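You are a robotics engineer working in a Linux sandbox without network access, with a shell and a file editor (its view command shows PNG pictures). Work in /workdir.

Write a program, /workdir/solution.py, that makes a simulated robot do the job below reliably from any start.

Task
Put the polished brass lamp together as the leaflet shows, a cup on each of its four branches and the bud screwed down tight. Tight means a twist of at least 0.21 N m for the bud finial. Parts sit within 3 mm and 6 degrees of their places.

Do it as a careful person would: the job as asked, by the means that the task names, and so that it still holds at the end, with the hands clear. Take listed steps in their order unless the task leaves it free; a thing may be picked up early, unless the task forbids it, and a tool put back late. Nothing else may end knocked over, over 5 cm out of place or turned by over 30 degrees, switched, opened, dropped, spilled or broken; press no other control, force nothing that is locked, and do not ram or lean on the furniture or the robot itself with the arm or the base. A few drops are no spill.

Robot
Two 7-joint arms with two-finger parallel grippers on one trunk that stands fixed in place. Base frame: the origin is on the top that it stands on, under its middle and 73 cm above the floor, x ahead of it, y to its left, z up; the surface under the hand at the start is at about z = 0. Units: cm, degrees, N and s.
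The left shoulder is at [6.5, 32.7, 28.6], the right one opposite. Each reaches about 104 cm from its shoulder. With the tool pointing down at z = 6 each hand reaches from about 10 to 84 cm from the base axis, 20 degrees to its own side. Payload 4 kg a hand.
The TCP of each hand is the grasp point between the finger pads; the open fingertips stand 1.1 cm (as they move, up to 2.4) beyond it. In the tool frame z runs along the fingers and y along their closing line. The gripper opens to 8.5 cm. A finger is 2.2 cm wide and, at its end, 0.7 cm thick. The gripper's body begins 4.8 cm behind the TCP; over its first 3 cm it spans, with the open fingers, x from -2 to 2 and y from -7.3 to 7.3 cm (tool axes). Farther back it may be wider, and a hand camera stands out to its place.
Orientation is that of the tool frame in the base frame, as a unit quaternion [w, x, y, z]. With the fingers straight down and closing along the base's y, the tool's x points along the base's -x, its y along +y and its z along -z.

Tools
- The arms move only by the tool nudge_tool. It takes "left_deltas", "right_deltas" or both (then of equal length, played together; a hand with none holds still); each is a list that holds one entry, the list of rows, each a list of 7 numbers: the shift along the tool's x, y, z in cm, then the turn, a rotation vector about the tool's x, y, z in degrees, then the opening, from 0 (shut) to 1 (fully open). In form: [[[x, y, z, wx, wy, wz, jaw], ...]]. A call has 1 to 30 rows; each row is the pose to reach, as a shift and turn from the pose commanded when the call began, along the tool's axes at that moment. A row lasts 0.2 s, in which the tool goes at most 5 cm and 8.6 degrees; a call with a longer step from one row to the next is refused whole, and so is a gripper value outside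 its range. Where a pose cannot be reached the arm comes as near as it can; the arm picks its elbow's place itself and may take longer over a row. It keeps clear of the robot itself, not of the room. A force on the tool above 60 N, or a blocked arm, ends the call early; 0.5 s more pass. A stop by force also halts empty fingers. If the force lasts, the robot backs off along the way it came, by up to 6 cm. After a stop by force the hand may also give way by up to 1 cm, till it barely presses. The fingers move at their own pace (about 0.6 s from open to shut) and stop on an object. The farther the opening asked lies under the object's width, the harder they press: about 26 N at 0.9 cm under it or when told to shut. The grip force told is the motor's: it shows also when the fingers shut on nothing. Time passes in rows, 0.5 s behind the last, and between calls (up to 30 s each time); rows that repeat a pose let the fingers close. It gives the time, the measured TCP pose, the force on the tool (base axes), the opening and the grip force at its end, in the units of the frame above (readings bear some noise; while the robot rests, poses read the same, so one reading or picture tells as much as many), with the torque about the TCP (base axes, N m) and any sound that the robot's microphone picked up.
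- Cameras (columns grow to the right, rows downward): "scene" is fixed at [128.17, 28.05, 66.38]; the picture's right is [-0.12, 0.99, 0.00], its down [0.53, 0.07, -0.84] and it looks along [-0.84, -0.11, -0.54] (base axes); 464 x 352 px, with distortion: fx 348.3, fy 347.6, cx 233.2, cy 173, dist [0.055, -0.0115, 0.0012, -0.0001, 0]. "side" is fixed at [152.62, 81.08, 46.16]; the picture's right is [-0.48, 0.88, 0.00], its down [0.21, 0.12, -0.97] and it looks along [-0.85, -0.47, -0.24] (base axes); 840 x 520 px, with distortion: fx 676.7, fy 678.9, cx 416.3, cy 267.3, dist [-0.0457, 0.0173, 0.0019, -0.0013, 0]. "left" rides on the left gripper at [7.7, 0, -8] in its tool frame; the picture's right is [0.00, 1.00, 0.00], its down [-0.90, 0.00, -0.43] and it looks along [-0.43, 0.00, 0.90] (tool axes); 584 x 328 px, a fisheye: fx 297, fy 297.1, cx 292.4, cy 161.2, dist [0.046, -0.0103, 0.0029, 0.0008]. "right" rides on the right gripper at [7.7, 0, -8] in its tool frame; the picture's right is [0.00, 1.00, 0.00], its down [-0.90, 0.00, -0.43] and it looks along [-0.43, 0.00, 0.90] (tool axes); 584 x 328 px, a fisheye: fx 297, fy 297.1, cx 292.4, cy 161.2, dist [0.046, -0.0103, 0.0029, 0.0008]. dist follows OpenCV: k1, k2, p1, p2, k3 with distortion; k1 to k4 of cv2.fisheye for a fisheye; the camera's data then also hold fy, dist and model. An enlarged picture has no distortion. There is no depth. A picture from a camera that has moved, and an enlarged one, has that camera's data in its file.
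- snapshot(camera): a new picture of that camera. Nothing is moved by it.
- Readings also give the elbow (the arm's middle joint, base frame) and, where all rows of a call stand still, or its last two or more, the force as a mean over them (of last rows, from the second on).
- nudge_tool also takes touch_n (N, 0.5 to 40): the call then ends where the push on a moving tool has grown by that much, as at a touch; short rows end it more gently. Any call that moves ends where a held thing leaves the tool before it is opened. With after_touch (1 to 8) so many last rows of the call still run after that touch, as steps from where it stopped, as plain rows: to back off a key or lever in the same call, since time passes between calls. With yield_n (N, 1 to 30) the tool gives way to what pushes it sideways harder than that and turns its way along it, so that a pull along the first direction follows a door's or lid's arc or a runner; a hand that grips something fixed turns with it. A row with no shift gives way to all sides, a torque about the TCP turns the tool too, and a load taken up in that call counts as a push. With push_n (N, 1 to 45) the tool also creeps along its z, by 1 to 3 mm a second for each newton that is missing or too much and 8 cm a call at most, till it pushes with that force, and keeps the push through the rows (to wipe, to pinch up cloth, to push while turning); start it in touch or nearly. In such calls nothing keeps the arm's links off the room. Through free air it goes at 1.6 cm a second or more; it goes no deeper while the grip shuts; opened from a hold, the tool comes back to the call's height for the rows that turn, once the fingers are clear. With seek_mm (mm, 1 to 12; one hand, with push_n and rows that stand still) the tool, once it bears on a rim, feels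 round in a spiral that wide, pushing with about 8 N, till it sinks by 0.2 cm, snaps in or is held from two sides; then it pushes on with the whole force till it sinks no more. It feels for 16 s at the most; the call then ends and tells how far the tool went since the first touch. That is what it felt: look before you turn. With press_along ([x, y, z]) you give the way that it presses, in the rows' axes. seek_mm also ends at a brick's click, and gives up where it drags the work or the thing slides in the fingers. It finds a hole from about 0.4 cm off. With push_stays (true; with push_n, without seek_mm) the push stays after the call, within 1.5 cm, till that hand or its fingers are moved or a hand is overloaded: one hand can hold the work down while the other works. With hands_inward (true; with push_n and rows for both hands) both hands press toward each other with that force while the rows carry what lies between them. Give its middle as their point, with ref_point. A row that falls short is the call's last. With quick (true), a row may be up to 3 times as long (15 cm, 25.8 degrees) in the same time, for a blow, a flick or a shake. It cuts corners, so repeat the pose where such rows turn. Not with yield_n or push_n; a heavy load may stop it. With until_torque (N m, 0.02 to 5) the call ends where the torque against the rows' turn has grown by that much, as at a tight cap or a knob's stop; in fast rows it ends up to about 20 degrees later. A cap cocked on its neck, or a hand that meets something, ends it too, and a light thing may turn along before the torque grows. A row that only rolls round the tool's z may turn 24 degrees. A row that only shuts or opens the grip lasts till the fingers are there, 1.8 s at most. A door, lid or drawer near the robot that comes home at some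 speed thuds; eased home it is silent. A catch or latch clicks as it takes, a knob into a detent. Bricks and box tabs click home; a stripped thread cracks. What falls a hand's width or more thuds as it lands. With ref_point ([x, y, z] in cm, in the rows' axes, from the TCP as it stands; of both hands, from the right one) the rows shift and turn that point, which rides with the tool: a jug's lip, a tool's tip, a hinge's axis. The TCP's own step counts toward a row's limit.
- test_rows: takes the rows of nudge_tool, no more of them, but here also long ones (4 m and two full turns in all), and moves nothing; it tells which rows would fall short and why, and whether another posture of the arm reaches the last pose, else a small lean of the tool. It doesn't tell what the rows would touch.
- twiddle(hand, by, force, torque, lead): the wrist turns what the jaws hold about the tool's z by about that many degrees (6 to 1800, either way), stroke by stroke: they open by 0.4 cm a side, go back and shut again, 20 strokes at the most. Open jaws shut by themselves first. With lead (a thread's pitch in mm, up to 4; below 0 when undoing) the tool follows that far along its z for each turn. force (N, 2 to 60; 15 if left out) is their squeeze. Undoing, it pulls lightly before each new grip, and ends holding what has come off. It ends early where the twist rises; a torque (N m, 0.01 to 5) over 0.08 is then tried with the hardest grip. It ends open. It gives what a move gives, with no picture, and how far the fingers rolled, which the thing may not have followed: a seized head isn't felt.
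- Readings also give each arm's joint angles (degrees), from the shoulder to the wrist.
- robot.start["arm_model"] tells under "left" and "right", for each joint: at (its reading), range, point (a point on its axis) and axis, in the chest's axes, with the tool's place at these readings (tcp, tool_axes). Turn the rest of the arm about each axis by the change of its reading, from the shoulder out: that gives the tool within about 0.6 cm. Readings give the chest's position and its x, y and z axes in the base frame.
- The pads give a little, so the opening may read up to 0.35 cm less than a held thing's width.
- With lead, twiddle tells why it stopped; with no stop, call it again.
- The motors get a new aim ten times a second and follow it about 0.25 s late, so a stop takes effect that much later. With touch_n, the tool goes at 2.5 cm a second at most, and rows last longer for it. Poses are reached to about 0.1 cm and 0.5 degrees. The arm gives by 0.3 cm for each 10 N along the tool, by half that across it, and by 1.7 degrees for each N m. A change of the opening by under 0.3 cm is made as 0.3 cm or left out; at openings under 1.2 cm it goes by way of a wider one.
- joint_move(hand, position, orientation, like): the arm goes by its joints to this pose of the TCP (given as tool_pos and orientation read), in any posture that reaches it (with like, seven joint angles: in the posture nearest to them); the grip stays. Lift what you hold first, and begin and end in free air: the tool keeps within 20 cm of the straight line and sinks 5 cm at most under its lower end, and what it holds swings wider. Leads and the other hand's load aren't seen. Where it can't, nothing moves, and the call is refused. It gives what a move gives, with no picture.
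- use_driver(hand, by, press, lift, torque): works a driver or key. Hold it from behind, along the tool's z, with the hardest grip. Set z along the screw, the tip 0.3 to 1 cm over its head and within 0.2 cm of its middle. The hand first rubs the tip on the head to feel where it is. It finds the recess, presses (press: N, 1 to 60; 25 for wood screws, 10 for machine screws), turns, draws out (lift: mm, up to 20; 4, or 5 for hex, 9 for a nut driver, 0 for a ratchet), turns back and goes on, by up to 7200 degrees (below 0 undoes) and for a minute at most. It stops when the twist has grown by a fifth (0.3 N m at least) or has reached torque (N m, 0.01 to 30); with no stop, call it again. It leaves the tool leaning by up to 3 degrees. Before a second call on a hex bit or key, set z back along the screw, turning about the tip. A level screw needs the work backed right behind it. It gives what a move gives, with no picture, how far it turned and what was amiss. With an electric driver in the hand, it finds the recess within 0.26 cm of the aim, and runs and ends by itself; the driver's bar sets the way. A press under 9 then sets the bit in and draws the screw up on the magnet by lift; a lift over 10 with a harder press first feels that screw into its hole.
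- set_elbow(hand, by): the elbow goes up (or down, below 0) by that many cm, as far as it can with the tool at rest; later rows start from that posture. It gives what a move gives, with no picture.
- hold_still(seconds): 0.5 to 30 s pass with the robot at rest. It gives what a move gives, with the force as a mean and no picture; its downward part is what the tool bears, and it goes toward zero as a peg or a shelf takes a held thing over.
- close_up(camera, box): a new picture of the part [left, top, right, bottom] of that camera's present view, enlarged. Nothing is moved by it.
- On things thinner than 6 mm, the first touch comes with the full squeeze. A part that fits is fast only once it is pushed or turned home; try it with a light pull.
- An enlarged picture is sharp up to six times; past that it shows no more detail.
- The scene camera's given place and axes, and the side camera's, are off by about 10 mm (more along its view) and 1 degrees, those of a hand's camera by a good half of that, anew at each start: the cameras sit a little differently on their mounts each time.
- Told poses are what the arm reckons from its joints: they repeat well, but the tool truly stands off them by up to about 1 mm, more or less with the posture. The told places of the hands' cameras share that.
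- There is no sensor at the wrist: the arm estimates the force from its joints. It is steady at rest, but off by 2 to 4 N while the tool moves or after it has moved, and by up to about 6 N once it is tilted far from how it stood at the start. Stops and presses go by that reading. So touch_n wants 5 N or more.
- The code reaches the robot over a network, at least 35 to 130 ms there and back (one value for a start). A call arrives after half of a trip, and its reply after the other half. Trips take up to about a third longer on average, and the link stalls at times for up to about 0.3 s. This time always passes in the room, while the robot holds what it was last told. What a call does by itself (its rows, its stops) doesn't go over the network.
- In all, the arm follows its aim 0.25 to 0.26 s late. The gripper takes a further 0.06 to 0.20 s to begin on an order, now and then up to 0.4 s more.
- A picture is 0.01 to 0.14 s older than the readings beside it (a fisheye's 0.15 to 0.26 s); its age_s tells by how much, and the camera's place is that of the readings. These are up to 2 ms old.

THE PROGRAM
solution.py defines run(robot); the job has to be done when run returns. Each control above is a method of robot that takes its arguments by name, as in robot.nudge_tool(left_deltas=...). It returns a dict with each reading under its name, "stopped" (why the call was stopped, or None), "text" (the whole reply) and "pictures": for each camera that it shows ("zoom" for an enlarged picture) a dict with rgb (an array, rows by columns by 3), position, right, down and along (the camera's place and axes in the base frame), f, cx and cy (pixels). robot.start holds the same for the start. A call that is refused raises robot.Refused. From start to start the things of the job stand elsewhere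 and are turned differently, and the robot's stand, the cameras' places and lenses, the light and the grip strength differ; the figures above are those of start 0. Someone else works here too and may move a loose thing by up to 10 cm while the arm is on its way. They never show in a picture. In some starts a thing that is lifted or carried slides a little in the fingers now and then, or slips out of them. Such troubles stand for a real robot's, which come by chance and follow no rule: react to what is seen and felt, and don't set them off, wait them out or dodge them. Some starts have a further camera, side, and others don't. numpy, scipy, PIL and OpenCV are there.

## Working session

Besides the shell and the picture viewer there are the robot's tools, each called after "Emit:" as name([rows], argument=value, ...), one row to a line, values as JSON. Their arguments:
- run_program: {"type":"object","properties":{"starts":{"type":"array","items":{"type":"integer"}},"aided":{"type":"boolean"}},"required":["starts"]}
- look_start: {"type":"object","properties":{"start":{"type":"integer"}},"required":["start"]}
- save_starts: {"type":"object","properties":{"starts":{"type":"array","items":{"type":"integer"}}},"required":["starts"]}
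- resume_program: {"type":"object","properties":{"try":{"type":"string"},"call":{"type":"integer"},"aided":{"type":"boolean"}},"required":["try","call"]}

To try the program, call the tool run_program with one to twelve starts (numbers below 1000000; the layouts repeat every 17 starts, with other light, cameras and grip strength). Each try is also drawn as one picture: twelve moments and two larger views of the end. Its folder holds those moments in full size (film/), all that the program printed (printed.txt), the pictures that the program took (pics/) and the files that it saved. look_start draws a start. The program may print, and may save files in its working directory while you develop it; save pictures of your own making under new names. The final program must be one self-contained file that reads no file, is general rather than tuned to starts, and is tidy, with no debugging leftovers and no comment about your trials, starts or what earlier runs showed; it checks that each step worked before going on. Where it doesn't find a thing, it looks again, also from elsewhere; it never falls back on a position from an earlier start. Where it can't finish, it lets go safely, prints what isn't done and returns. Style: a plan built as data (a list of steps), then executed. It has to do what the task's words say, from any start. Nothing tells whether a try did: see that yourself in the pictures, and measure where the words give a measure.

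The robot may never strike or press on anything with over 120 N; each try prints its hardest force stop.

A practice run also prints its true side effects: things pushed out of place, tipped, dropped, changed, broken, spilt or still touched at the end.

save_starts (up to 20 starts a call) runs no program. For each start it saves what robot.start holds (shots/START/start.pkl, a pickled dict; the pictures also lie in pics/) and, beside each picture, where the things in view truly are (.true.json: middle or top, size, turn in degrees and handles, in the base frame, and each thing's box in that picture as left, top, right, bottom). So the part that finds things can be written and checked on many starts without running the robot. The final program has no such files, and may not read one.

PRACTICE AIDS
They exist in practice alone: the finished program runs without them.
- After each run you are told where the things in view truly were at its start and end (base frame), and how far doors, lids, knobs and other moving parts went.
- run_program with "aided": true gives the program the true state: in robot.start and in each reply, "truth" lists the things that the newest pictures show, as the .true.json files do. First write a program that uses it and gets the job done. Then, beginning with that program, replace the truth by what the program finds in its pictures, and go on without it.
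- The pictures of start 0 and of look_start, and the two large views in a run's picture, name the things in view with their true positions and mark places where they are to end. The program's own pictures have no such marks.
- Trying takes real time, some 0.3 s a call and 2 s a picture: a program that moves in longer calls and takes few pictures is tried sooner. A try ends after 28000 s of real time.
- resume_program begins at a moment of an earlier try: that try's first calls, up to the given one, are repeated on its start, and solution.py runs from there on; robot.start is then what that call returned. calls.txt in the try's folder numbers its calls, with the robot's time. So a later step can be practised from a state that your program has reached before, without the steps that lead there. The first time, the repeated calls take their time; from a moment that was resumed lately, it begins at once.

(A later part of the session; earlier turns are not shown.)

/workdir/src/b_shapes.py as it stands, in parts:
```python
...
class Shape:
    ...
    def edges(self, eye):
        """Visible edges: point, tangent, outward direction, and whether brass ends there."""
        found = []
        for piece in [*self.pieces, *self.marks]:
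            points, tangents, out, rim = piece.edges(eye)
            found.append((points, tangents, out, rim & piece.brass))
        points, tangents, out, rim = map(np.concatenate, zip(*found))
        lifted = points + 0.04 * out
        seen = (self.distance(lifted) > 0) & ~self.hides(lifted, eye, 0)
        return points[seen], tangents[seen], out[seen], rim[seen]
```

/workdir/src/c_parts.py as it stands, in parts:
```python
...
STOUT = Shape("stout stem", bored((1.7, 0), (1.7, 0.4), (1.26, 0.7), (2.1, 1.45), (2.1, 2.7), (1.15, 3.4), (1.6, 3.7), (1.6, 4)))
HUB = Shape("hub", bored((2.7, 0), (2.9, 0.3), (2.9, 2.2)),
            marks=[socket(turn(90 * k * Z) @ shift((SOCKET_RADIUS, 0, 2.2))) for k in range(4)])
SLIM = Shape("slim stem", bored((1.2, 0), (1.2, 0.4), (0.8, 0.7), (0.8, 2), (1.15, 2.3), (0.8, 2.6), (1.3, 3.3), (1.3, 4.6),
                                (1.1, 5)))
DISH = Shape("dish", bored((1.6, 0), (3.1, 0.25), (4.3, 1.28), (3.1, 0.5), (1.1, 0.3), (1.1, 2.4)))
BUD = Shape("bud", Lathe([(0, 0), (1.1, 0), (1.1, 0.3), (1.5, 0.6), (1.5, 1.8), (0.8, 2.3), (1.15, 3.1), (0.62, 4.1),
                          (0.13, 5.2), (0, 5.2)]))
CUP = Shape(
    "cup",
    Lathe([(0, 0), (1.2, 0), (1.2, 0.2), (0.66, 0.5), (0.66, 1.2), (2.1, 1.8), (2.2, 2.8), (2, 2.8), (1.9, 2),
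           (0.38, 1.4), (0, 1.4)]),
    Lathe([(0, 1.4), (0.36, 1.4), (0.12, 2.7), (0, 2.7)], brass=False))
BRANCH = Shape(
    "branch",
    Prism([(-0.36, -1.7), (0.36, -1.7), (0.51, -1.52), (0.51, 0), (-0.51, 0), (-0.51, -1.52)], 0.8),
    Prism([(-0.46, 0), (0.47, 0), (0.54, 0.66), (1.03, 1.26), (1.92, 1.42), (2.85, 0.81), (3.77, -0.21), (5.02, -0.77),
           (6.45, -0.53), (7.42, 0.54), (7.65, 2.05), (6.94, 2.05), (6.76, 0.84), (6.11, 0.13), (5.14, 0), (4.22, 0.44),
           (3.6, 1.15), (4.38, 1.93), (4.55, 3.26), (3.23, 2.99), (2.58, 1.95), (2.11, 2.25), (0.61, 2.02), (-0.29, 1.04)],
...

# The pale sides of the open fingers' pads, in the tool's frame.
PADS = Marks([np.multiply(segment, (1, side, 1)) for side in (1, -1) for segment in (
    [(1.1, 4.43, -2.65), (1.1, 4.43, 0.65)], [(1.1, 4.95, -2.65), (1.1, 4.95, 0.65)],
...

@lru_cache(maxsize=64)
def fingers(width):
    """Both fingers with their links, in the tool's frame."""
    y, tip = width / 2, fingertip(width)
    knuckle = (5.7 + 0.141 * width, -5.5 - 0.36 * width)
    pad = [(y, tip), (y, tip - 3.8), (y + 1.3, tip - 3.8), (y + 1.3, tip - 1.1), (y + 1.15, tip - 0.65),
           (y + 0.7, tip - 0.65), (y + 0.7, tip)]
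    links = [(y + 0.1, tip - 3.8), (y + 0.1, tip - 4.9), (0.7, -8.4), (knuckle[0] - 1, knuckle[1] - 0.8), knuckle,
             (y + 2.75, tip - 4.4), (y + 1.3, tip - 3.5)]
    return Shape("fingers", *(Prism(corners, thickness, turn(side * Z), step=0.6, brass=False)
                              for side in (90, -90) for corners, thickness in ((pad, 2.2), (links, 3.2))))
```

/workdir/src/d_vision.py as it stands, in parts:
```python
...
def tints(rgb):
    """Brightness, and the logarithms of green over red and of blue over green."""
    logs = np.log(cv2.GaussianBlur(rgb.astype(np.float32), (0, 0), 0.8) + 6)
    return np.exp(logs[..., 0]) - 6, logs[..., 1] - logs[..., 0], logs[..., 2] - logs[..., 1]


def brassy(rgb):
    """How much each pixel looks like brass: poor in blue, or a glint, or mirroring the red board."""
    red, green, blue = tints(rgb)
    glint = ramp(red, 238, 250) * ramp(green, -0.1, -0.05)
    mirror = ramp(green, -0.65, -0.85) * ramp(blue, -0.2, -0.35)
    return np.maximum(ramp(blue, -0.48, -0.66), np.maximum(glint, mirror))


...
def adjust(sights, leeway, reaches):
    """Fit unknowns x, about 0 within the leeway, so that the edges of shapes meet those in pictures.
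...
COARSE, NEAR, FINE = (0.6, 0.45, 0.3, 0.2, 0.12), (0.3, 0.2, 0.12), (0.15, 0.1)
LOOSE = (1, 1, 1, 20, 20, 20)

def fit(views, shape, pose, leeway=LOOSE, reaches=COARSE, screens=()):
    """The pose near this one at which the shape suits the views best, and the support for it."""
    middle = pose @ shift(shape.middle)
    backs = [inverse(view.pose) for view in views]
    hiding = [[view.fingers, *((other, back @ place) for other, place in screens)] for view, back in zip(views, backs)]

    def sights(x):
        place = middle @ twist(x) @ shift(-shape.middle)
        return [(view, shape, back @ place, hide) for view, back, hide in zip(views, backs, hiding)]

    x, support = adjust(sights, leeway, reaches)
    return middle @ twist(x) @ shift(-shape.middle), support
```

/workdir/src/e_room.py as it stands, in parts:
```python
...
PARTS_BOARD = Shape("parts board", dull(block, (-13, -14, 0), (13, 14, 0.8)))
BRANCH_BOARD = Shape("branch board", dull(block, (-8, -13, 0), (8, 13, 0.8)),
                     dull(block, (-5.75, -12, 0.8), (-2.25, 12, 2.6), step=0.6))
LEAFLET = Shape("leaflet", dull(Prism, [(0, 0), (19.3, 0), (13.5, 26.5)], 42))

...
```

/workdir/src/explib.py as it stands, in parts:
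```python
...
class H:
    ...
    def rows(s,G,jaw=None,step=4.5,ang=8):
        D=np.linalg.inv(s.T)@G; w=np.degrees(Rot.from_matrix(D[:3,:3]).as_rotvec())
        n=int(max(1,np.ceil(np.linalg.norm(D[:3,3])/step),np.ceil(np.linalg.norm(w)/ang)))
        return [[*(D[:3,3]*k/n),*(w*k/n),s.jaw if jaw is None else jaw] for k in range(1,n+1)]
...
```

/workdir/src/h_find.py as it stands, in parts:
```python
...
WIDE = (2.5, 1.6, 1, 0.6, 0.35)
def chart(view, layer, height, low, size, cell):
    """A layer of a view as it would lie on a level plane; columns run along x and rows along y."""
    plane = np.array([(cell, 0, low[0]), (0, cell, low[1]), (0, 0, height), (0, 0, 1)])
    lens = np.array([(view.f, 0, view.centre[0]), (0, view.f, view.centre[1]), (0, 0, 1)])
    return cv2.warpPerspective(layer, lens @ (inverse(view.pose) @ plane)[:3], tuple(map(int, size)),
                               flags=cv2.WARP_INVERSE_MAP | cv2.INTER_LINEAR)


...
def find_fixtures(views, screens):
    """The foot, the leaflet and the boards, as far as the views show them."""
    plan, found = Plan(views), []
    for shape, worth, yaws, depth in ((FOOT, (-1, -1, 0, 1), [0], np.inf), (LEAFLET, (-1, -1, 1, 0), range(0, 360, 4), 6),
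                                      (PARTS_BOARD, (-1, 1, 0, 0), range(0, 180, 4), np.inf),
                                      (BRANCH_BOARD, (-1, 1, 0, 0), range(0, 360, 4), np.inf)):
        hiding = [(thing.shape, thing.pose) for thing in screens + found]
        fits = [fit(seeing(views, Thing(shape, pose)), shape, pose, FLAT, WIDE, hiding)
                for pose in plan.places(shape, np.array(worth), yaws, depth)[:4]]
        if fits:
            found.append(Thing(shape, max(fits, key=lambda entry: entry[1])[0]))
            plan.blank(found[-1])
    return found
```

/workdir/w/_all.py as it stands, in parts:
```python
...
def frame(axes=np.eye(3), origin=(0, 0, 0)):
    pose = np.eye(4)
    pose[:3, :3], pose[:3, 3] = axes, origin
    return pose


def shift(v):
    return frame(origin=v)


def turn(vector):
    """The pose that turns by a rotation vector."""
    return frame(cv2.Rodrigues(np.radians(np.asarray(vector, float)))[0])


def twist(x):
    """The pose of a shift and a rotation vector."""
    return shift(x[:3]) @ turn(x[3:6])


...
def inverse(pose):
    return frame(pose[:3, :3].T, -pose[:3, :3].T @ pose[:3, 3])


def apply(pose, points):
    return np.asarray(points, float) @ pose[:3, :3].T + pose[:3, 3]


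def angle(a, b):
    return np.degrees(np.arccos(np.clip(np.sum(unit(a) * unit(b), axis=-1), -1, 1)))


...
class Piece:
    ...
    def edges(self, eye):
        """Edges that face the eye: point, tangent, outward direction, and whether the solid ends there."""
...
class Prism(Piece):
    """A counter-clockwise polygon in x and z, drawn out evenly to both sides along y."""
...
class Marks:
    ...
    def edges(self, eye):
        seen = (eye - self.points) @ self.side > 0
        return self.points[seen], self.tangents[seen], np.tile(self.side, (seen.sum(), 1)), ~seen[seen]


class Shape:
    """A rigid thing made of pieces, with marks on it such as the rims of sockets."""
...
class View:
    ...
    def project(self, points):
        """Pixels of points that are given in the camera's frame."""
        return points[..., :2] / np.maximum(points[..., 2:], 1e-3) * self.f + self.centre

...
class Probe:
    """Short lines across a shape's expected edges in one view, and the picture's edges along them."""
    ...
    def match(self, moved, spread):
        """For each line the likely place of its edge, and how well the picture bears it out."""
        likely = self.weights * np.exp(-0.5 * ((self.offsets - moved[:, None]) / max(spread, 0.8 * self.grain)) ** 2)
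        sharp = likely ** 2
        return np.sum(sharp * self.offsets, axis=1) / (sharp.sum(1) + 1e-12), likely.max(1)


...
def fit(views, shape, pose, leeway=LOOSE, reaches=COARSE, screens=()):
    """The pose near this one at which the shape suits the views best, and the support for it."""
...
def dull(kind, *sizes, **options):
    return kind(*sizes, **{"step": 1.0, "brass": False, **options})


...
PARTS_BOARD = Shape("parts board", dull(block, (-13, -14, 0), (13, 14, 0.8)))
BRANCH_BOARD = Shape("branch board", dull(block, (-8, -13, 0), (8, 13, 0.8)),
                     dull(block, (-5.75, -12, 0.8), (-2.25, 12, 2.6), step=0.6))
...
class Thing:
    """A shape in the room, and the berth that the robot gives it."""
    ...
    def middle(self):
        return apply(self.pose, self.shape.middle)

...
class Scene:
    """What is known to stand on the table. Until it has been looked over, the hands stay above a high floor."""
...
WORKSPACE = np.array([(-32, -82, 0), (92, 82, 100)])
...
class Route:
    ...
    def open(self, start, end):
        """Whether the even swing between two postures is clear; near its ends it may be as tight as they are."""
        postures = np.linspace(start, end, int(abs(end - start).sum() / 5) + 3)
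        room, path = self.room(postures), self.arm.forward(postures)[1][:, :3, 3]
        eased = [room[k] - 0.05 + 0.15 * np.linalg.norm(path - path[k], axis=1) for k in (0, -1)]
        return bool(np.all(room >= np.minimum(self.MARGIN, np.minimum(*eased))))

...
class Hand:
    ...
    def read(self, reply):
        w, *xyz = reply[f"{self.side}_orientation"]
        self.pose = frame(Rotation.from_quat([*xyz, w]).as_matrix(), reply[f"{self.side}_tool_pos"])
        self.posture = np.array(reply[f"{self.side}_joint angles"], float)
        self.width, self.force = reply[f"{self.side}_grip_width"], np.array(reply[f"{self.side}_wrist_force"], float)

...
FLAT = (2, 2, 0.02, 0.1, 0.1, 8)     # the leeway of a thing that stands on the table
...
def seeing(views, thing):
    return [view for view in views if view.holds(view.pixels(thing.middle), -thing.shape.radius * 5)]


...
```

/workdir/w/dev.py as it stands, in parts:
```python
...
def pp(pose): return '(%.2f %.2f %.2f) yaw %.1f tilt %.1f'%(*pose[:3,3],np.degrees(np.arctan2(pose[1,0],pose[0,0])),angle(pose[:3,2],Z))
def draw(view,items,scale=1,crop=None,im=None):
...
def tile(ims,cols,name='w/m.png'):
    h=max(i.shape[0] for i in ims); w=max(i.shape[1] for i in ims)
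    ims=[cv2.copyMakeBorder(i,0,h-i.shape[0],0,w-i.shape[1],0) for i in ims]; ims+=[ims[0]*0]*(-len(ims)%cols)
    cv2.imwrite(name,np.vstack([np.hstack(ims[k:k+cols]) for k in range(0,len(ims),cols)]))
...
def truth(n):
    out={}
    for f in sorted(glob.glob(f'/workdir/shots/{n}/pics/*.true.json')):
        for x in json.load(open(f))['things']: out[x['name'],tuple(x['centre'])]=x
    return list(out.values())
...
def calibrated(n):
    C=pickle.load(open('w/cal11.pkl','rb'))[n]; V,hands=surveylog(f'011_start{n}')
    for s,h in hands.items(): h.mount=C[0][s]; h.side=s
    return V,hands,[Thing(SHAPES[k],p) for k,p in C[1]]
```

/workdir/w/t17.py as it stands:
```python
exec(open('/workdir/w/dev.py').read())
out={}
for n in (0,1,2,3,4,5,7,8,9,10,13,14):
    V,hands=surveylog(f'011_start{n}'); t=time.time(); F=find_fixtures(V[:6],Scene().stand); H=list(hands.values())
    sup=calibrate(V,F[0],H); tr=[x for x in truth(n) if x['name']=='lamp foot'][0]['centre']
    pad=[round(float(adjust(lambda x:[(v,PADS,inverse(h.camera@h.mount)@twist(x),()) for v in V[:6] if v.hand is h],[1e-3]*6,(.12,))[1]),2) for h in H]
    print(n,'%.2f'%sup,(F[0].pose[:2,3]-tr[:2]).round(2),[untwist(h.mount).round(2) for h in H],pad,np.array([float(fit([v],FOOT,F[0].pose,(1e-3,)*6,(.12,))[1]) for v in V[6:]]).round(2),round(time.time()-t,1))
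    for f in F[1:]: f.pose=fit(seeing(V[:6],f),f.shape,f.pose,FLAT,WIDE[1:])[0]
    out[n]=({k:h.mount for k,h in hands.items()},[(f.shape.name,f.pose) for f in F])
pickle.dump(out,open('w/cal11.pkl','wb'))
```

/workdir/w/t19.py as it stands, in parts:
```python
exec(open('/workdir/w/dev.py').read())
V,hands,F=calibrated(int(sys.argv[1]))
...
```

View /workdir/w/m.png

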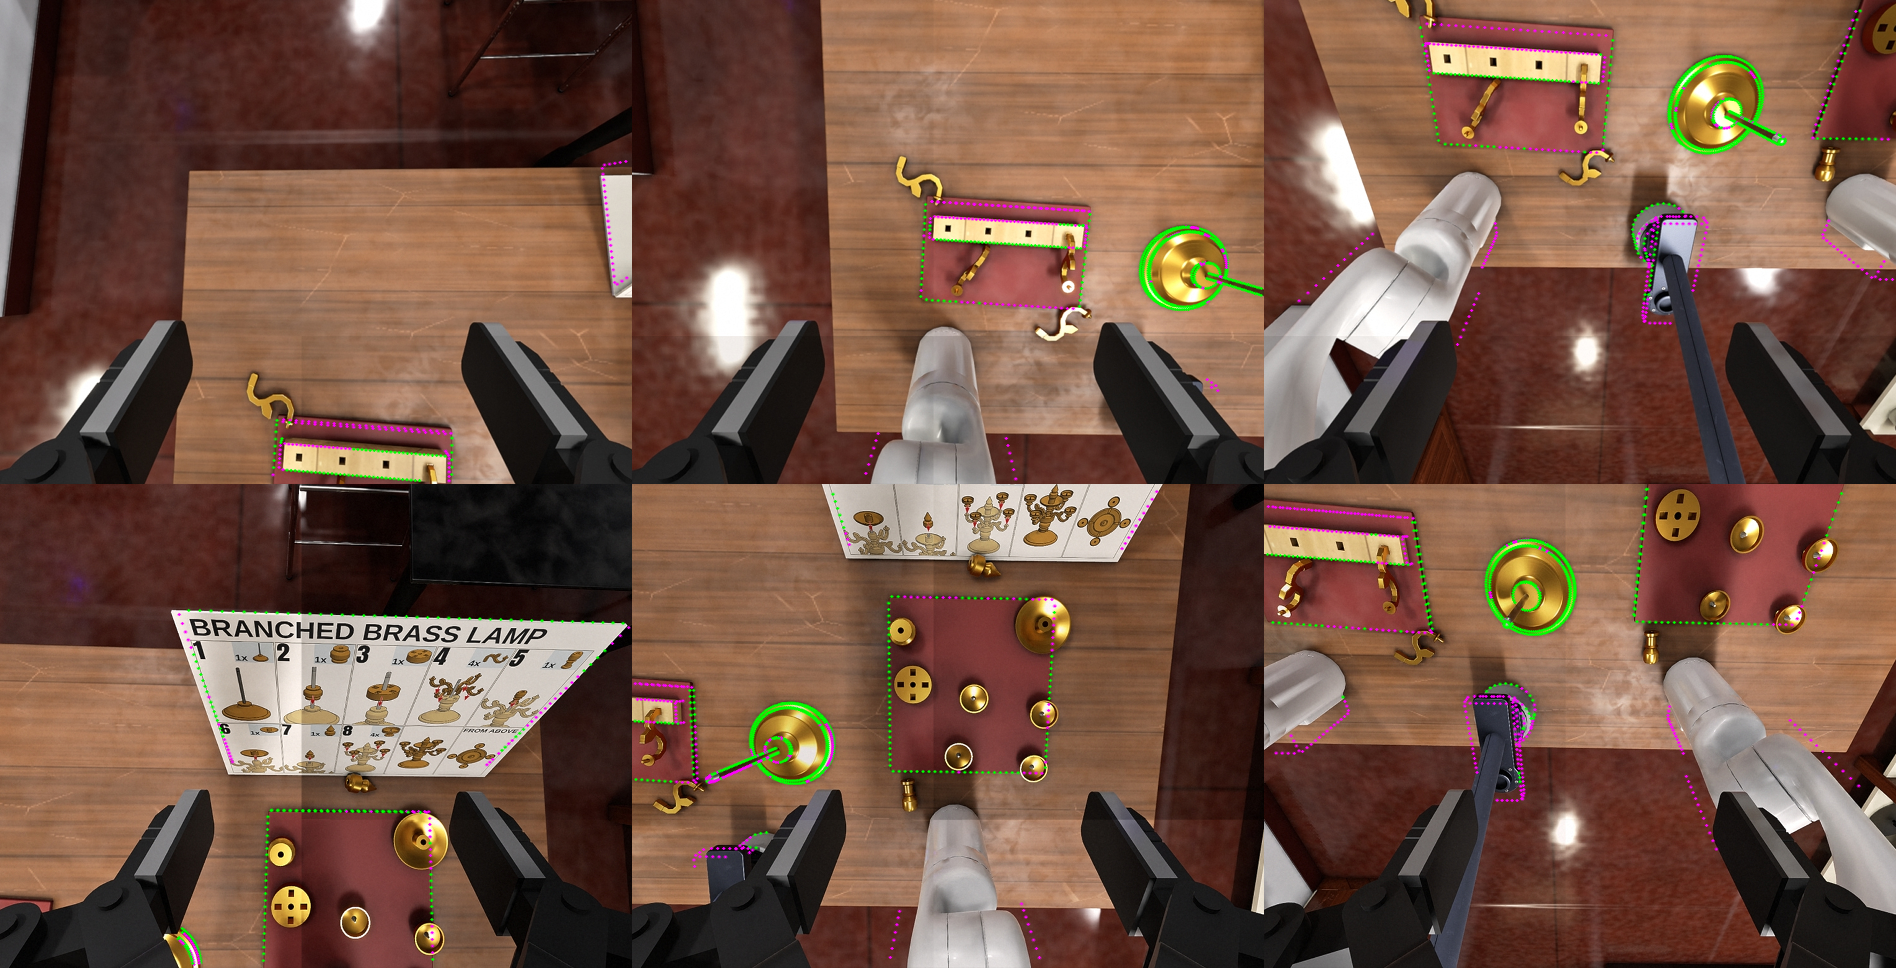

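```bash
cd /workdir; cat > w/t20.py <<'EOF'
exec(open('/workdir/w/dev.py').read())
D=[calibrated(n) for n in (0,1,2,3,4,5,7,8,9,10,13,14)]
def mk(name,g):
    if name=='branch board': return Shape(name,dull(block,(-g[0],-g[1],0),(g[0],g[1],.8)),dull(block,(g[2],-g[4],.8),(g[3],g[4],g[5]),step=.6))
    if name=='leaflet': return Shape(name,Prism([(0,0),(g[0]+2,0),(g[0],g[1])],g[2],step=1,brass=False))
def run(name,g,edges,reach):
  g=np.array(g,float)
  for r in reach:
    S=mk(name,g); rows=[];rhs=[];ws=[]
    for V,h,F in D:
        f=[f for f in F if f.shape.name==name][0]; vs=seeing(V[:6],f); f.pose,sup=fit(vs,S,f.pose,FLAT,(r,r*.6))
        J=[];b=[];w=[]
        for v in vs:
            rel=inverse(v.pose)@f.pose; pr=Probe(v,S,rel,r,[v.fingers])
            if not pr.count: continue
            pl,tr=pr.match(np.zeros(pr.count),r*.45)
            d=lambda e: np.sum((v.project(apply(rel,pr.points+1e-3*e))-pr.at)*pr.across,1)*pr.pixel/1e-3
            J.append(np.column_stack([d(e) for e in edges(pr.points,g)]+[d(0*pr.points+X),d(0*pr.points+Y),d(np.cross(Z,pr.points))])); b.append(pl); w.append(tr/(tr+.25))
        J,b,w=np.vstack(J),np.concatenate(b),np.concatenate(w); J=J*w[:,None]**.5; b=b*w**.5
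        Q=np.linalg.qr(J[:,-3:])[0]; rows.append(J[:,:-3]-Q@(Q.T@J[:,:-3])); rhs.append(b-Q@(Q.T@b)); ws.append(sup)
    g=g+np.linalg.lstsq(np.vstack(rows+[np.eye(len(g))*.3]),np.concatenate(rhs+[g*0]),rcond=None)[0]; print(name,g,np.round(ws,2))
  print([pp([f for f in F if f.shape.name==name][0].pose) for V,h,F in D][:6])
def be(P,g):
    near=lambda a,b: (abs(a-b)<1e-3)[:,None]; hold=((P[:,0]>g[2]-1e-3)&(P[:,0]<g[3]+1e-3)&(abs(P[:,1])<g[4]+1e-3))[:,None]
    return [near(abs(P[:,0]),g[0])*np.sign(P[:,:1])*X,near(abs(P[:,1]),g[1])*np.sign(P[:,1:2])*Y,hold*near(P[:,0],g[2])*X,hold*near(P[:,0],g[3])*X,hold*near(abs(P[:,1]),g[4])*np.sign(P[:,1:2])*Y,near(P[:,2],g[5])*Z]
run('branch board',(8,13,-5.75,-2.25,12,2.6),be,(.8,.6,.5,.4,.3,.2))
run('leaflet',(13.5,26.5,42),lambda P,g:[P[:,2:]/g[1]*X,P[:,2:]/g[1]*Z,P[:,1:2]/g[2]*Y],(1.5,1,.6,.4,.3))
EOF
python w/t20.py
```

```text
branch board [ 8.302 12.971 -5.709 -2.015 11.792  2.611] [0.27 0.27 0.34 0.29 0.28 0.27 0.28 0.32 0.34 0.27 0.32 0.32]
branch board [ 8.435 12.971 -5.591 -1.899 11.592  2.625] [0.41 0.43 0.43 0.47 0.44 0.48 0.44 0.47 0.43 0.43 0.45 0.41]
branch board [ 8.454 12.97  -5.571 -1.883 11.531  2.635] [0.45 0.45 0.46 0.5  0.45 0.53 0.48 0.47 0.46 0.47 0.47 0.45]
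branch board [ 8.455 12.968 -5.567 -1.885 11.521  2.639] [0.46 0.48 0.47 0.52 0.45 0.55 0.49 0.49 0.48 0.48 0.48 0.47]
branch board [ 8.452 12.967 -5.568 -1.888 11.519  2.641] [0.47 0.48 0.48 0.52 0.45 0.55 0.49 0.5  0.48 0.48 0.48 0.48]
branch board [ 8.45  12.967 -5.568 -1.891 11.519  2.642] [0.47 0.48 0.48 0.52 0.45 0.55 0.49 0.5  0.49 0.47 0.48 0.48]
['(15.93 -10.33 0.08) yaw -34.0 tilt 0.1', '(24.96 28.97 0.04) yaw 180.0 tilt 0.1', '(17.45 -12.53 0.08) yaw -33.7 tilt 0.0', '(19.48 -11.80 0.00) yaw -45.4 tilt 0.1', '(26.93 12.97 0.01) yaw 149.3 tilt 0.0', '(23.12 23.63 0.02) yaw 176.7 tilt 0.1']
leaflet [14.052 26.224 42.021] [0.46 0.32 0.46 0.38 0.35 0.47 0.31 0.47 0.42 0.43 0.33 0.43]
leaflet [13.811 24.518 42.286] [0.49 0.43 0.54 0.38 0.45 0.23 0.42 0.53 0.2  0.38 0.43 0.49]
leaflet [13.843 24.396 42.328] [0.39 0.46 0.42 0.45 0.39 0.16 0.41 0.49 0.18 0.44 0.42 0.38]
leaflet [14.12  24.523 42.055] [0.44 0.48 0.51 0.48 0.43 0.21 0.38 0.56 0.22 0.51 0.56 0.38]
leaflet [14.09  24.494 42.253] [0.32 0.23 0.38 0.35 0.3  0.15 0.31 0.39 0.2  0.35 0.31 0.33]
['(43.77 50.67 0.01) yaw 136.5 tilt 0.0', '(47.80 -21.51 0.02) yaw -2.3 tilt 0.1', '(43.52 50.30 0.01) yaw 136.0 tilt 0.0', '(40.42 48.92 0.01) yaw 135.5 tilt 0.0', '(49.09 -40.70 0.02) yaw -5.3 tilt 0.1', '(51.27 -36.49 0.01) yaw -2.2 tilt 0.1']
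```

```bash
cd /workdir; python - <<'EOF'
p='src/b_shapes.py'; s=open(p).read()
s=s.replace("lifted = points + 0.04 * out","lifted = points + 2 * max(piece.section.cell for piece in self.pieces) * out")
open(p,'w').write(s)
p='src/e_room.py'; s=open(p).read()
s=s.replace('''dull(block, (-8, -13, 0), (8, 13, 0.8)),
                     dull(block, (-5.75, -12, 0.8), (-2.25, 12, 2.6), step=0.6))''','''dull(block, (-8.5, -13, 0), (8.5, 13, 0.8)),
                     dull(block, (-5.6, -11.5, 0.8), (-1.9, 11.5, 2.6), step=0.6))''').replace("[(0, 0), (19.3, 0), (13.5, 26.5)]","[(0, 0), (19.5, 0), (14.05, 26.2)]")
open(p,'w').write(s)
EOF
python w/t17.py >/dev/null; cat > w/t19.py <<'EOF'
exec(open('/workdir/w/dev.py').read())
ims=[]
for n,ks in ((5,(3,4)),(1,(3,)),(0,(0,1)),(8,(3,))):
    V,hands,F=calibrated(n)
    ims+=[draw(V[k],[(f.shape,f.pose) for f in F],scale=.62) for k in ks]
    print(n,pp(F[1].pose),[(x['centre'],x.get('size'),x.get('turn')) for x in truth(n) if 'leaf' in x['name']])
tile(ims,3)
EOF
python w/t19.py
```

```text
5 (50.26 -36.26 0.00) yaw -0.4 tilt 0.0 [([59.9, -36.4, 13.3], [42.0, 19.3, 26.5], None)]
1 (47.92 -21.52 -0.00) yaw -2.3 tilt 0.0 [([57.6, -21.9, 13.3], [42.0, 19.3, 26.5], None)]
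0 (43.75 50.64 0.01) yaw 136.5 tilt 0.0 [([36.8, 57.4, 13.3], [42.0, 19.3, 26.5], None)]
8 (50.52 -49.45 -0.01) yaw -1.7 tilt 0.0 [([60.2, -49.7, 13.3], [42.0, 19.3, 26.5], None)]
```

View /workdir/w/m.png

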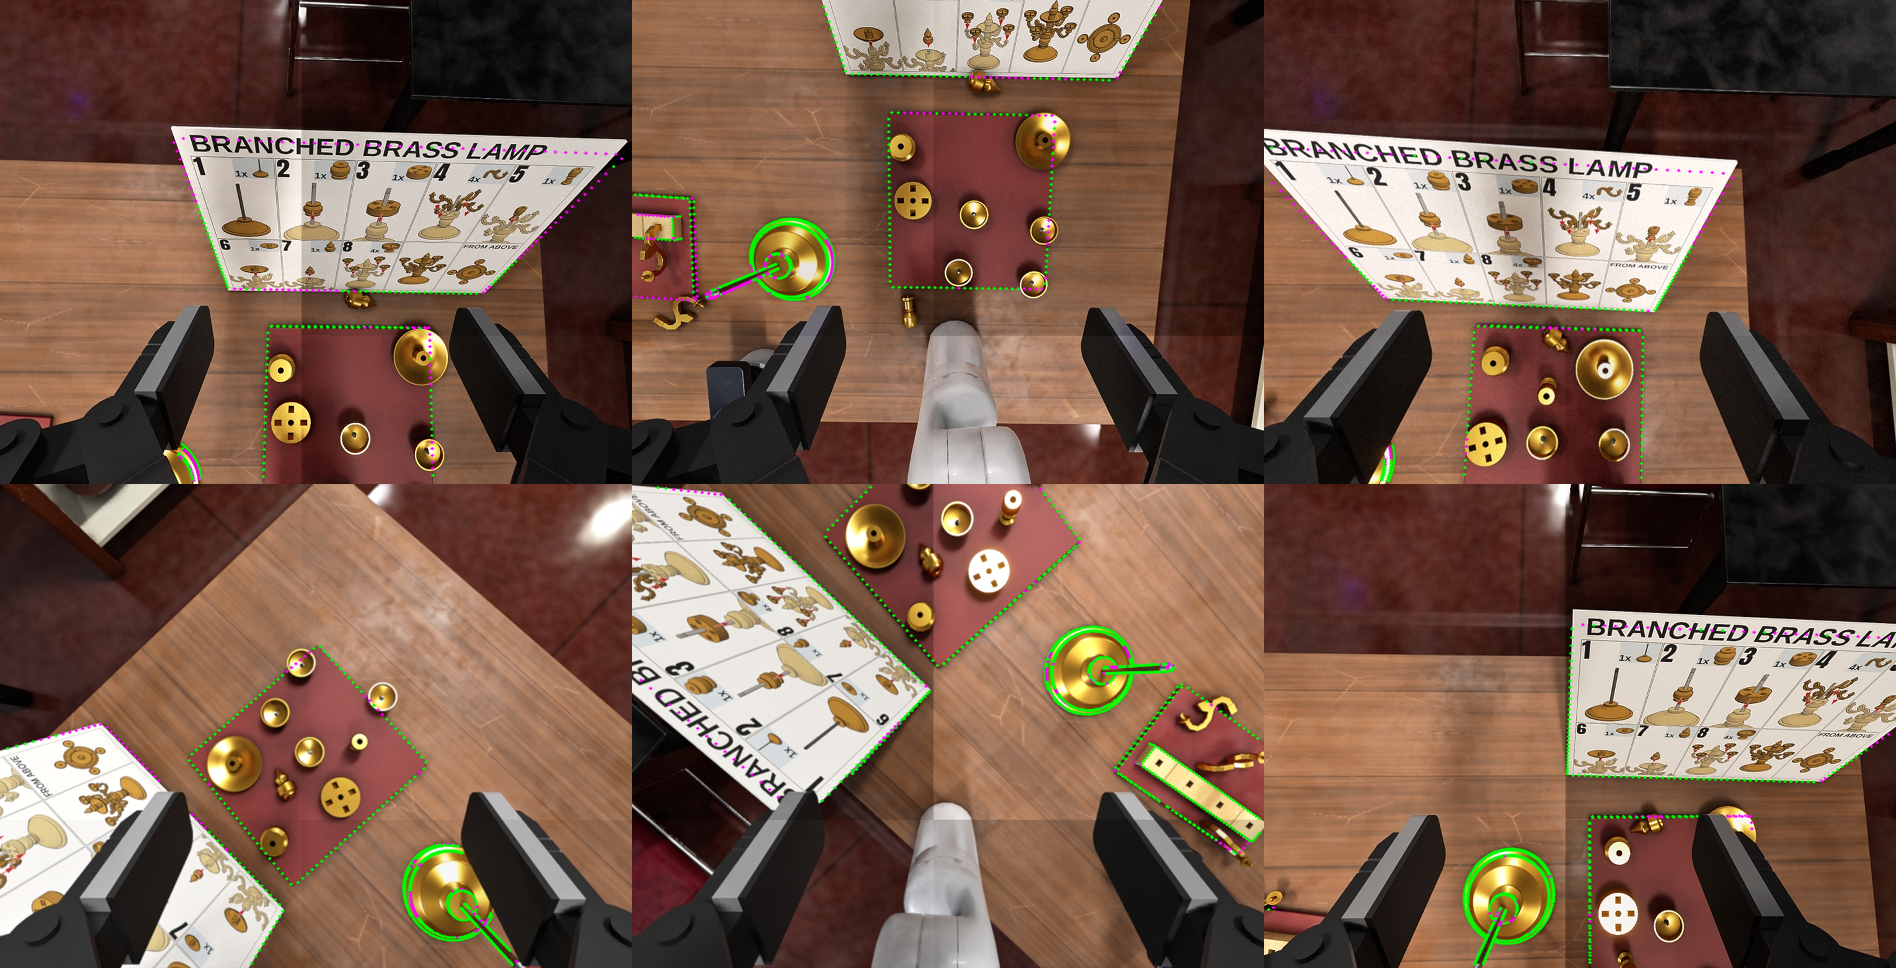

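```bash
cd /workdir; sed -i 's/\[(0, 0), (19.5, 0), (14.05, 26.2)\]/[(0, 0), (19.3, 0), (15.25, 26.4)]/' src/e_room.py; python w/t17.py >/dev/null
cat > w/t19.py <<'EOF'
exec(open('/workdir/w/dev.py').read())
from collections import Counter
for n in (0,1,2,3,4,5,7,8,9,10,13,14):
    V,hands,F=calibrated(n); c=[x['centre'] for x in truth(n) if 'leaf' in x['name']][0]
    print(n,(apply(F[1].pose,(9.65,0,13.3))-c).round(1),'%.2f'%fit(seeing(V[:6],F[1]),LEAFLET,F[1].pose,FLAT,(.35,))[1],end='; ')
print()
for n in (5,14):
  for x in truth(n): print(x['name'],x['centre'],x.get('size'),{k:v for k,v in x.items() if k not in('name','centre','size','box')})
EOF
python w/t19.py | cut -c1-260 | head -42
```

```text
0 [-0.1 -0.1  0. ] 0.37; 1 [ 0.1 -0.2  0. ] 0.39; 2 [-0.1  0.   0. ] 0.42; 3 [-0. -0. -0.] 0.38; 4 [0.1 0.2 0. ] 0.42; 5 [-0.   0.2  0. ] 0.30; 7 [-0.3  0.   0. ] 0.32; 8 [ 0.  -0.1  0. ] 0.41; 9 [-0.   0.2  0. ] 0.38; 10 [ 0.   0.1 -0. ] 0.46; 13 [-0.2  0.1  
lamp foot [20.9, -5.6, 10.1] [13.6, 13.6, 20.2] {'yaw': 163.0, 'tilt': 0, 'foot_top_z': [0.0, 20.2]}
stout lamp stem [38.9, -24.4, 2.8] [4.3, 4.3, 4.0] {'yaw': -134.0, 'tilt': 0, 'foot_top_z': [0.8, 4.8]}
branch hub [31.0, -26.0, 1.9] [6.0, 6.0, 2.2] {'yaw': -90.0, 'tilt': 0, 'foot_top_z': [0.8, 3.0]}
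slim lamp stem [12.6, -25.2, 1.2] [2.6, 2.6, 5.0] {'yaw': -85.0, 'tilt': 88, 'foot_top_z': [-0.6, 2.9]}
crown dish [40.4, -46.0, 2.0] [8.6, 8.6, 2.4] {'yaw': 114.0, 'tilt': 0, 'foot_top_z': [0.8, 3.2]}
lamp branch [20.8, 29.0, 2.7] [8.7, 1.8, 5.2] {'yaw': 144.0, 'tilt': 11, 'foot_top_z': [-0.8, 6.1]}
lamp branch [34.5, 36.9, 1.1] [8.7, 1.8, 5.2] {'yaw': -110.0, 'tilt': 90, 'foot_top_z': [-0.5, 2.7]}
lamp branch [11.9, 13.4, 0.9] [8.7, 1.8, 5.2] {'yaw': -41.0, 'tilt': 95, 'foot_top_z': [-0.7, 2.5]}
lamp branch [22.4, 14.3, 3.3] [8.7, 1.8, 5.2] {'yaw': 177.0, 'tilt': 1, 'foot_top_z': [0.6, 6.0]}
wick cup [29.0, -35.5, 2.2] [4.4, 4.2, 2.8] {'yaw': -90.0, 'tilt': 0, 'foot_top_z': [0.8, 3.6]}
wick cup [26.7, -46.5, 2.2] [4.4, 4.2, 2.8] {'yaw': 87.0, 'tilt': 0, 'foot_top_z': [0.8, 3.6]}
wick cup [19.8, -33.3, 2.2] [4.4, 4.2, 2.8] {'yaw': -29.0, 'tilt': 0, 'foot_top_z': [0.8, 3.6]}
wick cup [18.0, -45.3, 2.2] [4.4, 4.2, 2.8] {'yaw': -176.0, 'tilt': 0, 'foot_top_z': [0.8, 3.6]}
bud finial [48.7, -36.9, 1.2] [3.1, 3.1, 5.2] {'yaw': 16.0, 'tilt': 106, 'foot_top_z': [-1.5, 4.0]}
brass lamp leaflet [59.9, -36.4, 13.3] [42.0, 19.3, 26.5] {'yaw': -90.0, 'tilt': 0, 'foot_top_z': [0.0, 26.5]}
lamp parts board [30.5, -35.0, 0.4] [26.0, 28.0, 0.8] {'yaw': -90.0, 'tilt': 0, 'foot_top_z': [0.0, 0.8]}
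lamp foot [25.1, 12.6, 10.1] [13.6, 13.6, 20.2] {'yaw': 17.0, 'tilt': 0, 'foot_top_z': [0.0, 20.2]}
stout lamp stem [34.5, 37.0, 2.8] [4.3, 4.3, 4.0] {'yaw': 27.0, 'tilt': 0, 'foot_top_z': [0.8, 4.8]}
branch hub [38.6, 28.9, 1.9] [6.0, 6.0, 2.2] {'yaw': 27.0, 'tilt': 0, 'foot_top_z': [0.8, 3.0]}
slim lamp stem [42.9, 23.9, 3.3] [2.6, 2.6, 5.0] {'yaw': 106.0, 'tilt': 0, 'foot_top_z': [0.8, 5.8]}
crown dish [49.3, 43.3, 2.0] [8.6, 8.6, 2.4] {'yaw': 27.0, 'tilt': 0, 'foot_top_z': [0.8, 3.2]}
lamp branch [-0.9, -15.7, 2.2] [8.7, 1.8, 5.2] {'yaw': 71.0, 'tilt': 66, 'foot_top_z': [-0.5, 4.9]}
lamp branch [19.2, -12.8, 1.2] [8.7, 1.8, 5.2] {'yaw': -8.0, 'tilt': 90, 'foot_top_z': [0.3, 2.1]}
lamp branch [3.2, -20.4, 2.1] [8.7, 1.8, 5.2] {'yaw': -116.0, 'tilt': 19, 'foot_top_z': [-1.7, 6.0]}
lamp branch [20.4, -8.6, 1.5] [8.7, 1.8, 5.2] {'yaw': 20.0, 'tilt': 90, 'foot_top_z': [0.3, 2.7]}
wick cup [46.5, 32.0, 2.2] [4.4, 4.2, 2.8] {'yaw': 130.0, 'tilt': 0, 'foot_top_z': [0.8, 3.6]}
wick cup [55.1, 35.1, 2.2] [4.4, 4.2, 2.8] {'yaw': 27.0, 'tilt': 0, 'foot_top_z': [0.8, 3.6]}
wick cup [49.0, 25.0, 2.2] [4.4, 4.2, 2.8] {'yaw': -160.0, 'tilt': 0, 'foot_top_z': [0.8, 3.6]}
wick cup [59.0, 25.4, 2.2] [4.4, 4.2, 2.8] {'yaw': -146.0, 'tilt': 0, 'foot_top_z': [0.8, 3.6]}
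bud finial [42.3, 40.4, 2.0] [3.1, 3.1, 5.2] {'yaw': 46.0, 'tilt': 106, 'foot_top_z': [-0.5, 4.5]}
brass lamp leaflet [28.3, 56.4, 13.3] [42.0, 19.3, 26.5] {'yaw': 47.0, 'tilt': 0, 'foot_top_z': [0.0, 26.5]}
lamp parts board [46.9, 32.6, 0.4] [26.0, 28.0, 0.8] {'yaw': 27.0, 'tilt': 0, 'foot_top_z': [0.0, 0.8]}
```

```bash
cd /workdir; python - <<'EOF'
p='src/d_vision.py'; s=open(p).read()
i=s.index('def fit(')
s=s[:i]+'''def fit(views, shape, pose, leeway=LOOSE, reaches=COARSE, screens=(), axes=np.eye(3)):
    """The pose near this one at which the shape suits the views best, and the support for it.

    The leeway is that of shifts along the axes and of turns about them, through the shape's middle.
    """
    pivot = frame(axes, apply(pose, shape.middle))
    rest, backs = inverse(pivot) @ pose, [inverse(view.pose) for view in views]
    hiding = [[view.fingers, *((thing.shape, back @ thing.pose) for thing in screens)]
              for view, back in zip(views, backs)]

    def sights(x):
        place = pivot @ twist(x) @ rest
        return [(view, shape, back @ place, hide) for view, back, hide in zip(views, backs, hiding)]

    x, support = adjust(sights, leeway, reaches)
    return pivot @ twist(x) @ rest, support
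'''
open(p,'w').write(s)
p='src/h_find.py'; s=open(p).read()
s=s.replace('''        hiding = [(thing.shape, thing.pose) for thing in screens + found]
        fits = [fit(seeing(views, Thing(shape, pose)), shape, pose, FLAT, WIDE, hiding)''','''        fits = [fit(seeing(views, Thing(shape, pose)), shape, pose, FLAT, WIDE, screens + found)''')
s=s.rstrip()+'''


@lru_cache
def resting(shape):
    """The ways in which a part may lie or stand, as lists of poses that differ in their yaw alone."""
    if shape is BRANCH:
        ways = [turn(roll * X) for roll in (90, -90, 65, -65)] + [turn(10 * Y), turn(180 * X)]
    else:
        ways = [turn(tilt * Y) for tilt in (0, 180, LYING[shape])]
    ways = [shift(-apply(way, shape.middle) * (1, 1, 0) - apply(way, shape.skin)[:, 2].min() * Z) @ way for way in ways]
    if shape is BRANCH:
        ways.append(shift((-shape.middle[0], 0, 1.8)))
    yaws = lambda way: (range(0, 360, 12) if shape is BRANCH or abs(way[2, 2]) < 0.99
                        else range(0, 90, 30) if shape is HUB else [0])
    return [[turn(yaw * Z) @ way for yaw in yaws(way)] for way in ways]


class Sighting:
    """One view as it would lie just above the table: 1 where it shows brass, -1 for bare ground, else 0."""
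    CELL, HEIGHT = 0.2, 1.5

    def __init__(self, view, low, size, screens):
        red, green, blue = tints(view.rgb)
        brass = brassy(view.rgb)
        values = np.float32(brass - (1 - brass) * ((green < -0.17) & (red > 25)))
        shape, relative = view.fingers
        for shape, relative in [(shape, relative), *((t.shape, inverse(view.pose) @ t.pose) for t in screens)]:
            for piece in shape.pieces[shape is BRANCH_BOARD:]:
                points = apply(relative, piece.skin)
                if np.any(points[:, 2] > 3):
                    hull = cv2.convexHull(np.int32(view.project(points[points[:, 2] > 3])))
                    cv2.fillConvexPoly(values, hull, 0)
                    cv2.polylines(values, [hull], True, 0, 7)
        self.view, self.eye, self.low = view, view.pose[:3, 3], low
        self.values = chart(view, values, self.HEIGHT, low, size, self.CELL)

    def cells(self, points):
        flat = points + (points - self.eye) * (points[..., 2:] - self.HEIGHT) / (self.eye[2] - points[..., 2:])
        return np.rint((flat[..., :2] - self.low) / self.CELL).astype(int)

    def stencil(self, shape, pose):
        """The cells that a part covers, and the corner at which this patch begins."""
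        cells = self.cells(apply(pose, shape.skin))
        corner = cells.min(0) - 2
        patch = np.zeros((cells.max(0) - corner + 3)[::-1], np.uint8)
        patch[cells[:, 1] - corner[1], cells[:, 0] - corner[0]] = 1
        return cv2.morphologyEx(patch, cv2.MORPH_CLOSE, np.ones((2, 2), np.uint8)), corner

    def window(self, corner, size):
        return cv2.warpAffine(self.values, np.c_[np.eye(2), -corner], tuple(map(int, size)), flags=cv2.INTER_NEAREST)

    def gains(self, shape, pose, span):
        """The brass less the bare ground that a part would cover, in square cm, for shifts of so many cells."""
        patch, corner = self.stencil(shape, pose)
        window = self.window(corner - span, np.add(patch.shape[::-1], 2 * span))
        return cv2.matchTemplate(window, np.float32(patch), cv2.TM_CCORR) * self.CELL ** 2

    def erase(self, shape, pose):
        patch, corner = self.stencil(shape, pose)
        mask = cv2.warpAffine(cv2.dilate(patch, np.ones((4, 4), np.uint8)), np.c_[np.eye(2), corner],
                              self.values.shape[::-1], flags=cv2.INTER_NEAREST)
        self.values[mask > 0] = 0


def explain(sightings, spot, shapes, screens):
    """For each kind of part that might be the brass at this spot: its score, its pose and its edges' support."""
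    guesses = []
    for shape in shapes:
        span = int(shape.radius / Sighting.CELL)
        for way in resting(shape):
            tried = []
            for pose in way:
                pose = shift(spot) @ pose
                _, gain, _, cell = cv2.minMaxLoc(sum(sighting.gains(shape, pose, span) for sighting in sightings))
                tried.append((gain, shape, shift(np.r_[np.subtract(cell, span), 0] * Sighting.CELL) @ pose))
            tried.sort(key=lambda entry: -entry[0])
            guesses += [tried[0], *[entry for entry in tried if angle(entry[2][:3, 0], tried[0][2][:3, 0]) > 50][:1]]
    guesses.sort(key=lambda entry: -entry[0])
    best, found = guesses[0][0], {}
    for gain, shape, pose in guesses[:14]:
        if gain > max(0.6 * best, 1):
            pose, support = fit([s.view for s in sightings], shape, pose, (0.6, 0.6, 0.4, 12, 12, 12), COARSE, screens)
            score = sum(s.gains(shape, pose, 0)[0, 0] for s in sightings) / best + 2 * support
            if score > found.get(shape, [0])[0]:
                found[shape] = score, pose, support
    return found
'''
open(p,'w').write(s)
p='src/c_parts.py'; s=open(p).read()
s=s.replace('''
# The pale sides''','''KIT = [STOUT, HUB, SLIM, DISH, BUD, *[BRANCH] * 4, *[CUP] * 4]
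LYING = {STOUT: 90, HUB: 90, SLIM: 88, DISH: 25, BUD: 106, CUP: 62}      # the tilt of a part that has fallen over

# The pale sides''')
open(p,'w').write(s)
EOF
cat > w/t21.py <<'EOF'
exec(open('/workdir/w/dev.py').read())
ims=[]
for n in map(int,sys.argv[1:]):
    V,hands,F=calibrated(n); low=WORKSPACE[0,:2]; size=(WORKSPACE[1]-WORKSPACE[0])[:2]/.2
    S=[Sighting(v,low,size,[F[0],F[1],F[3]]+Scene().stand) for v in V]
    tot=sum(s.values for s in S)/(sum(abs(s.values) for s in S)+.3)
    ims.append(np.uint8(127+127*tot)[::-1].T[::-1])
tile(ims,2)
EOF
python w/t21.py 0 5 10 14
```

```text
(no output)
```

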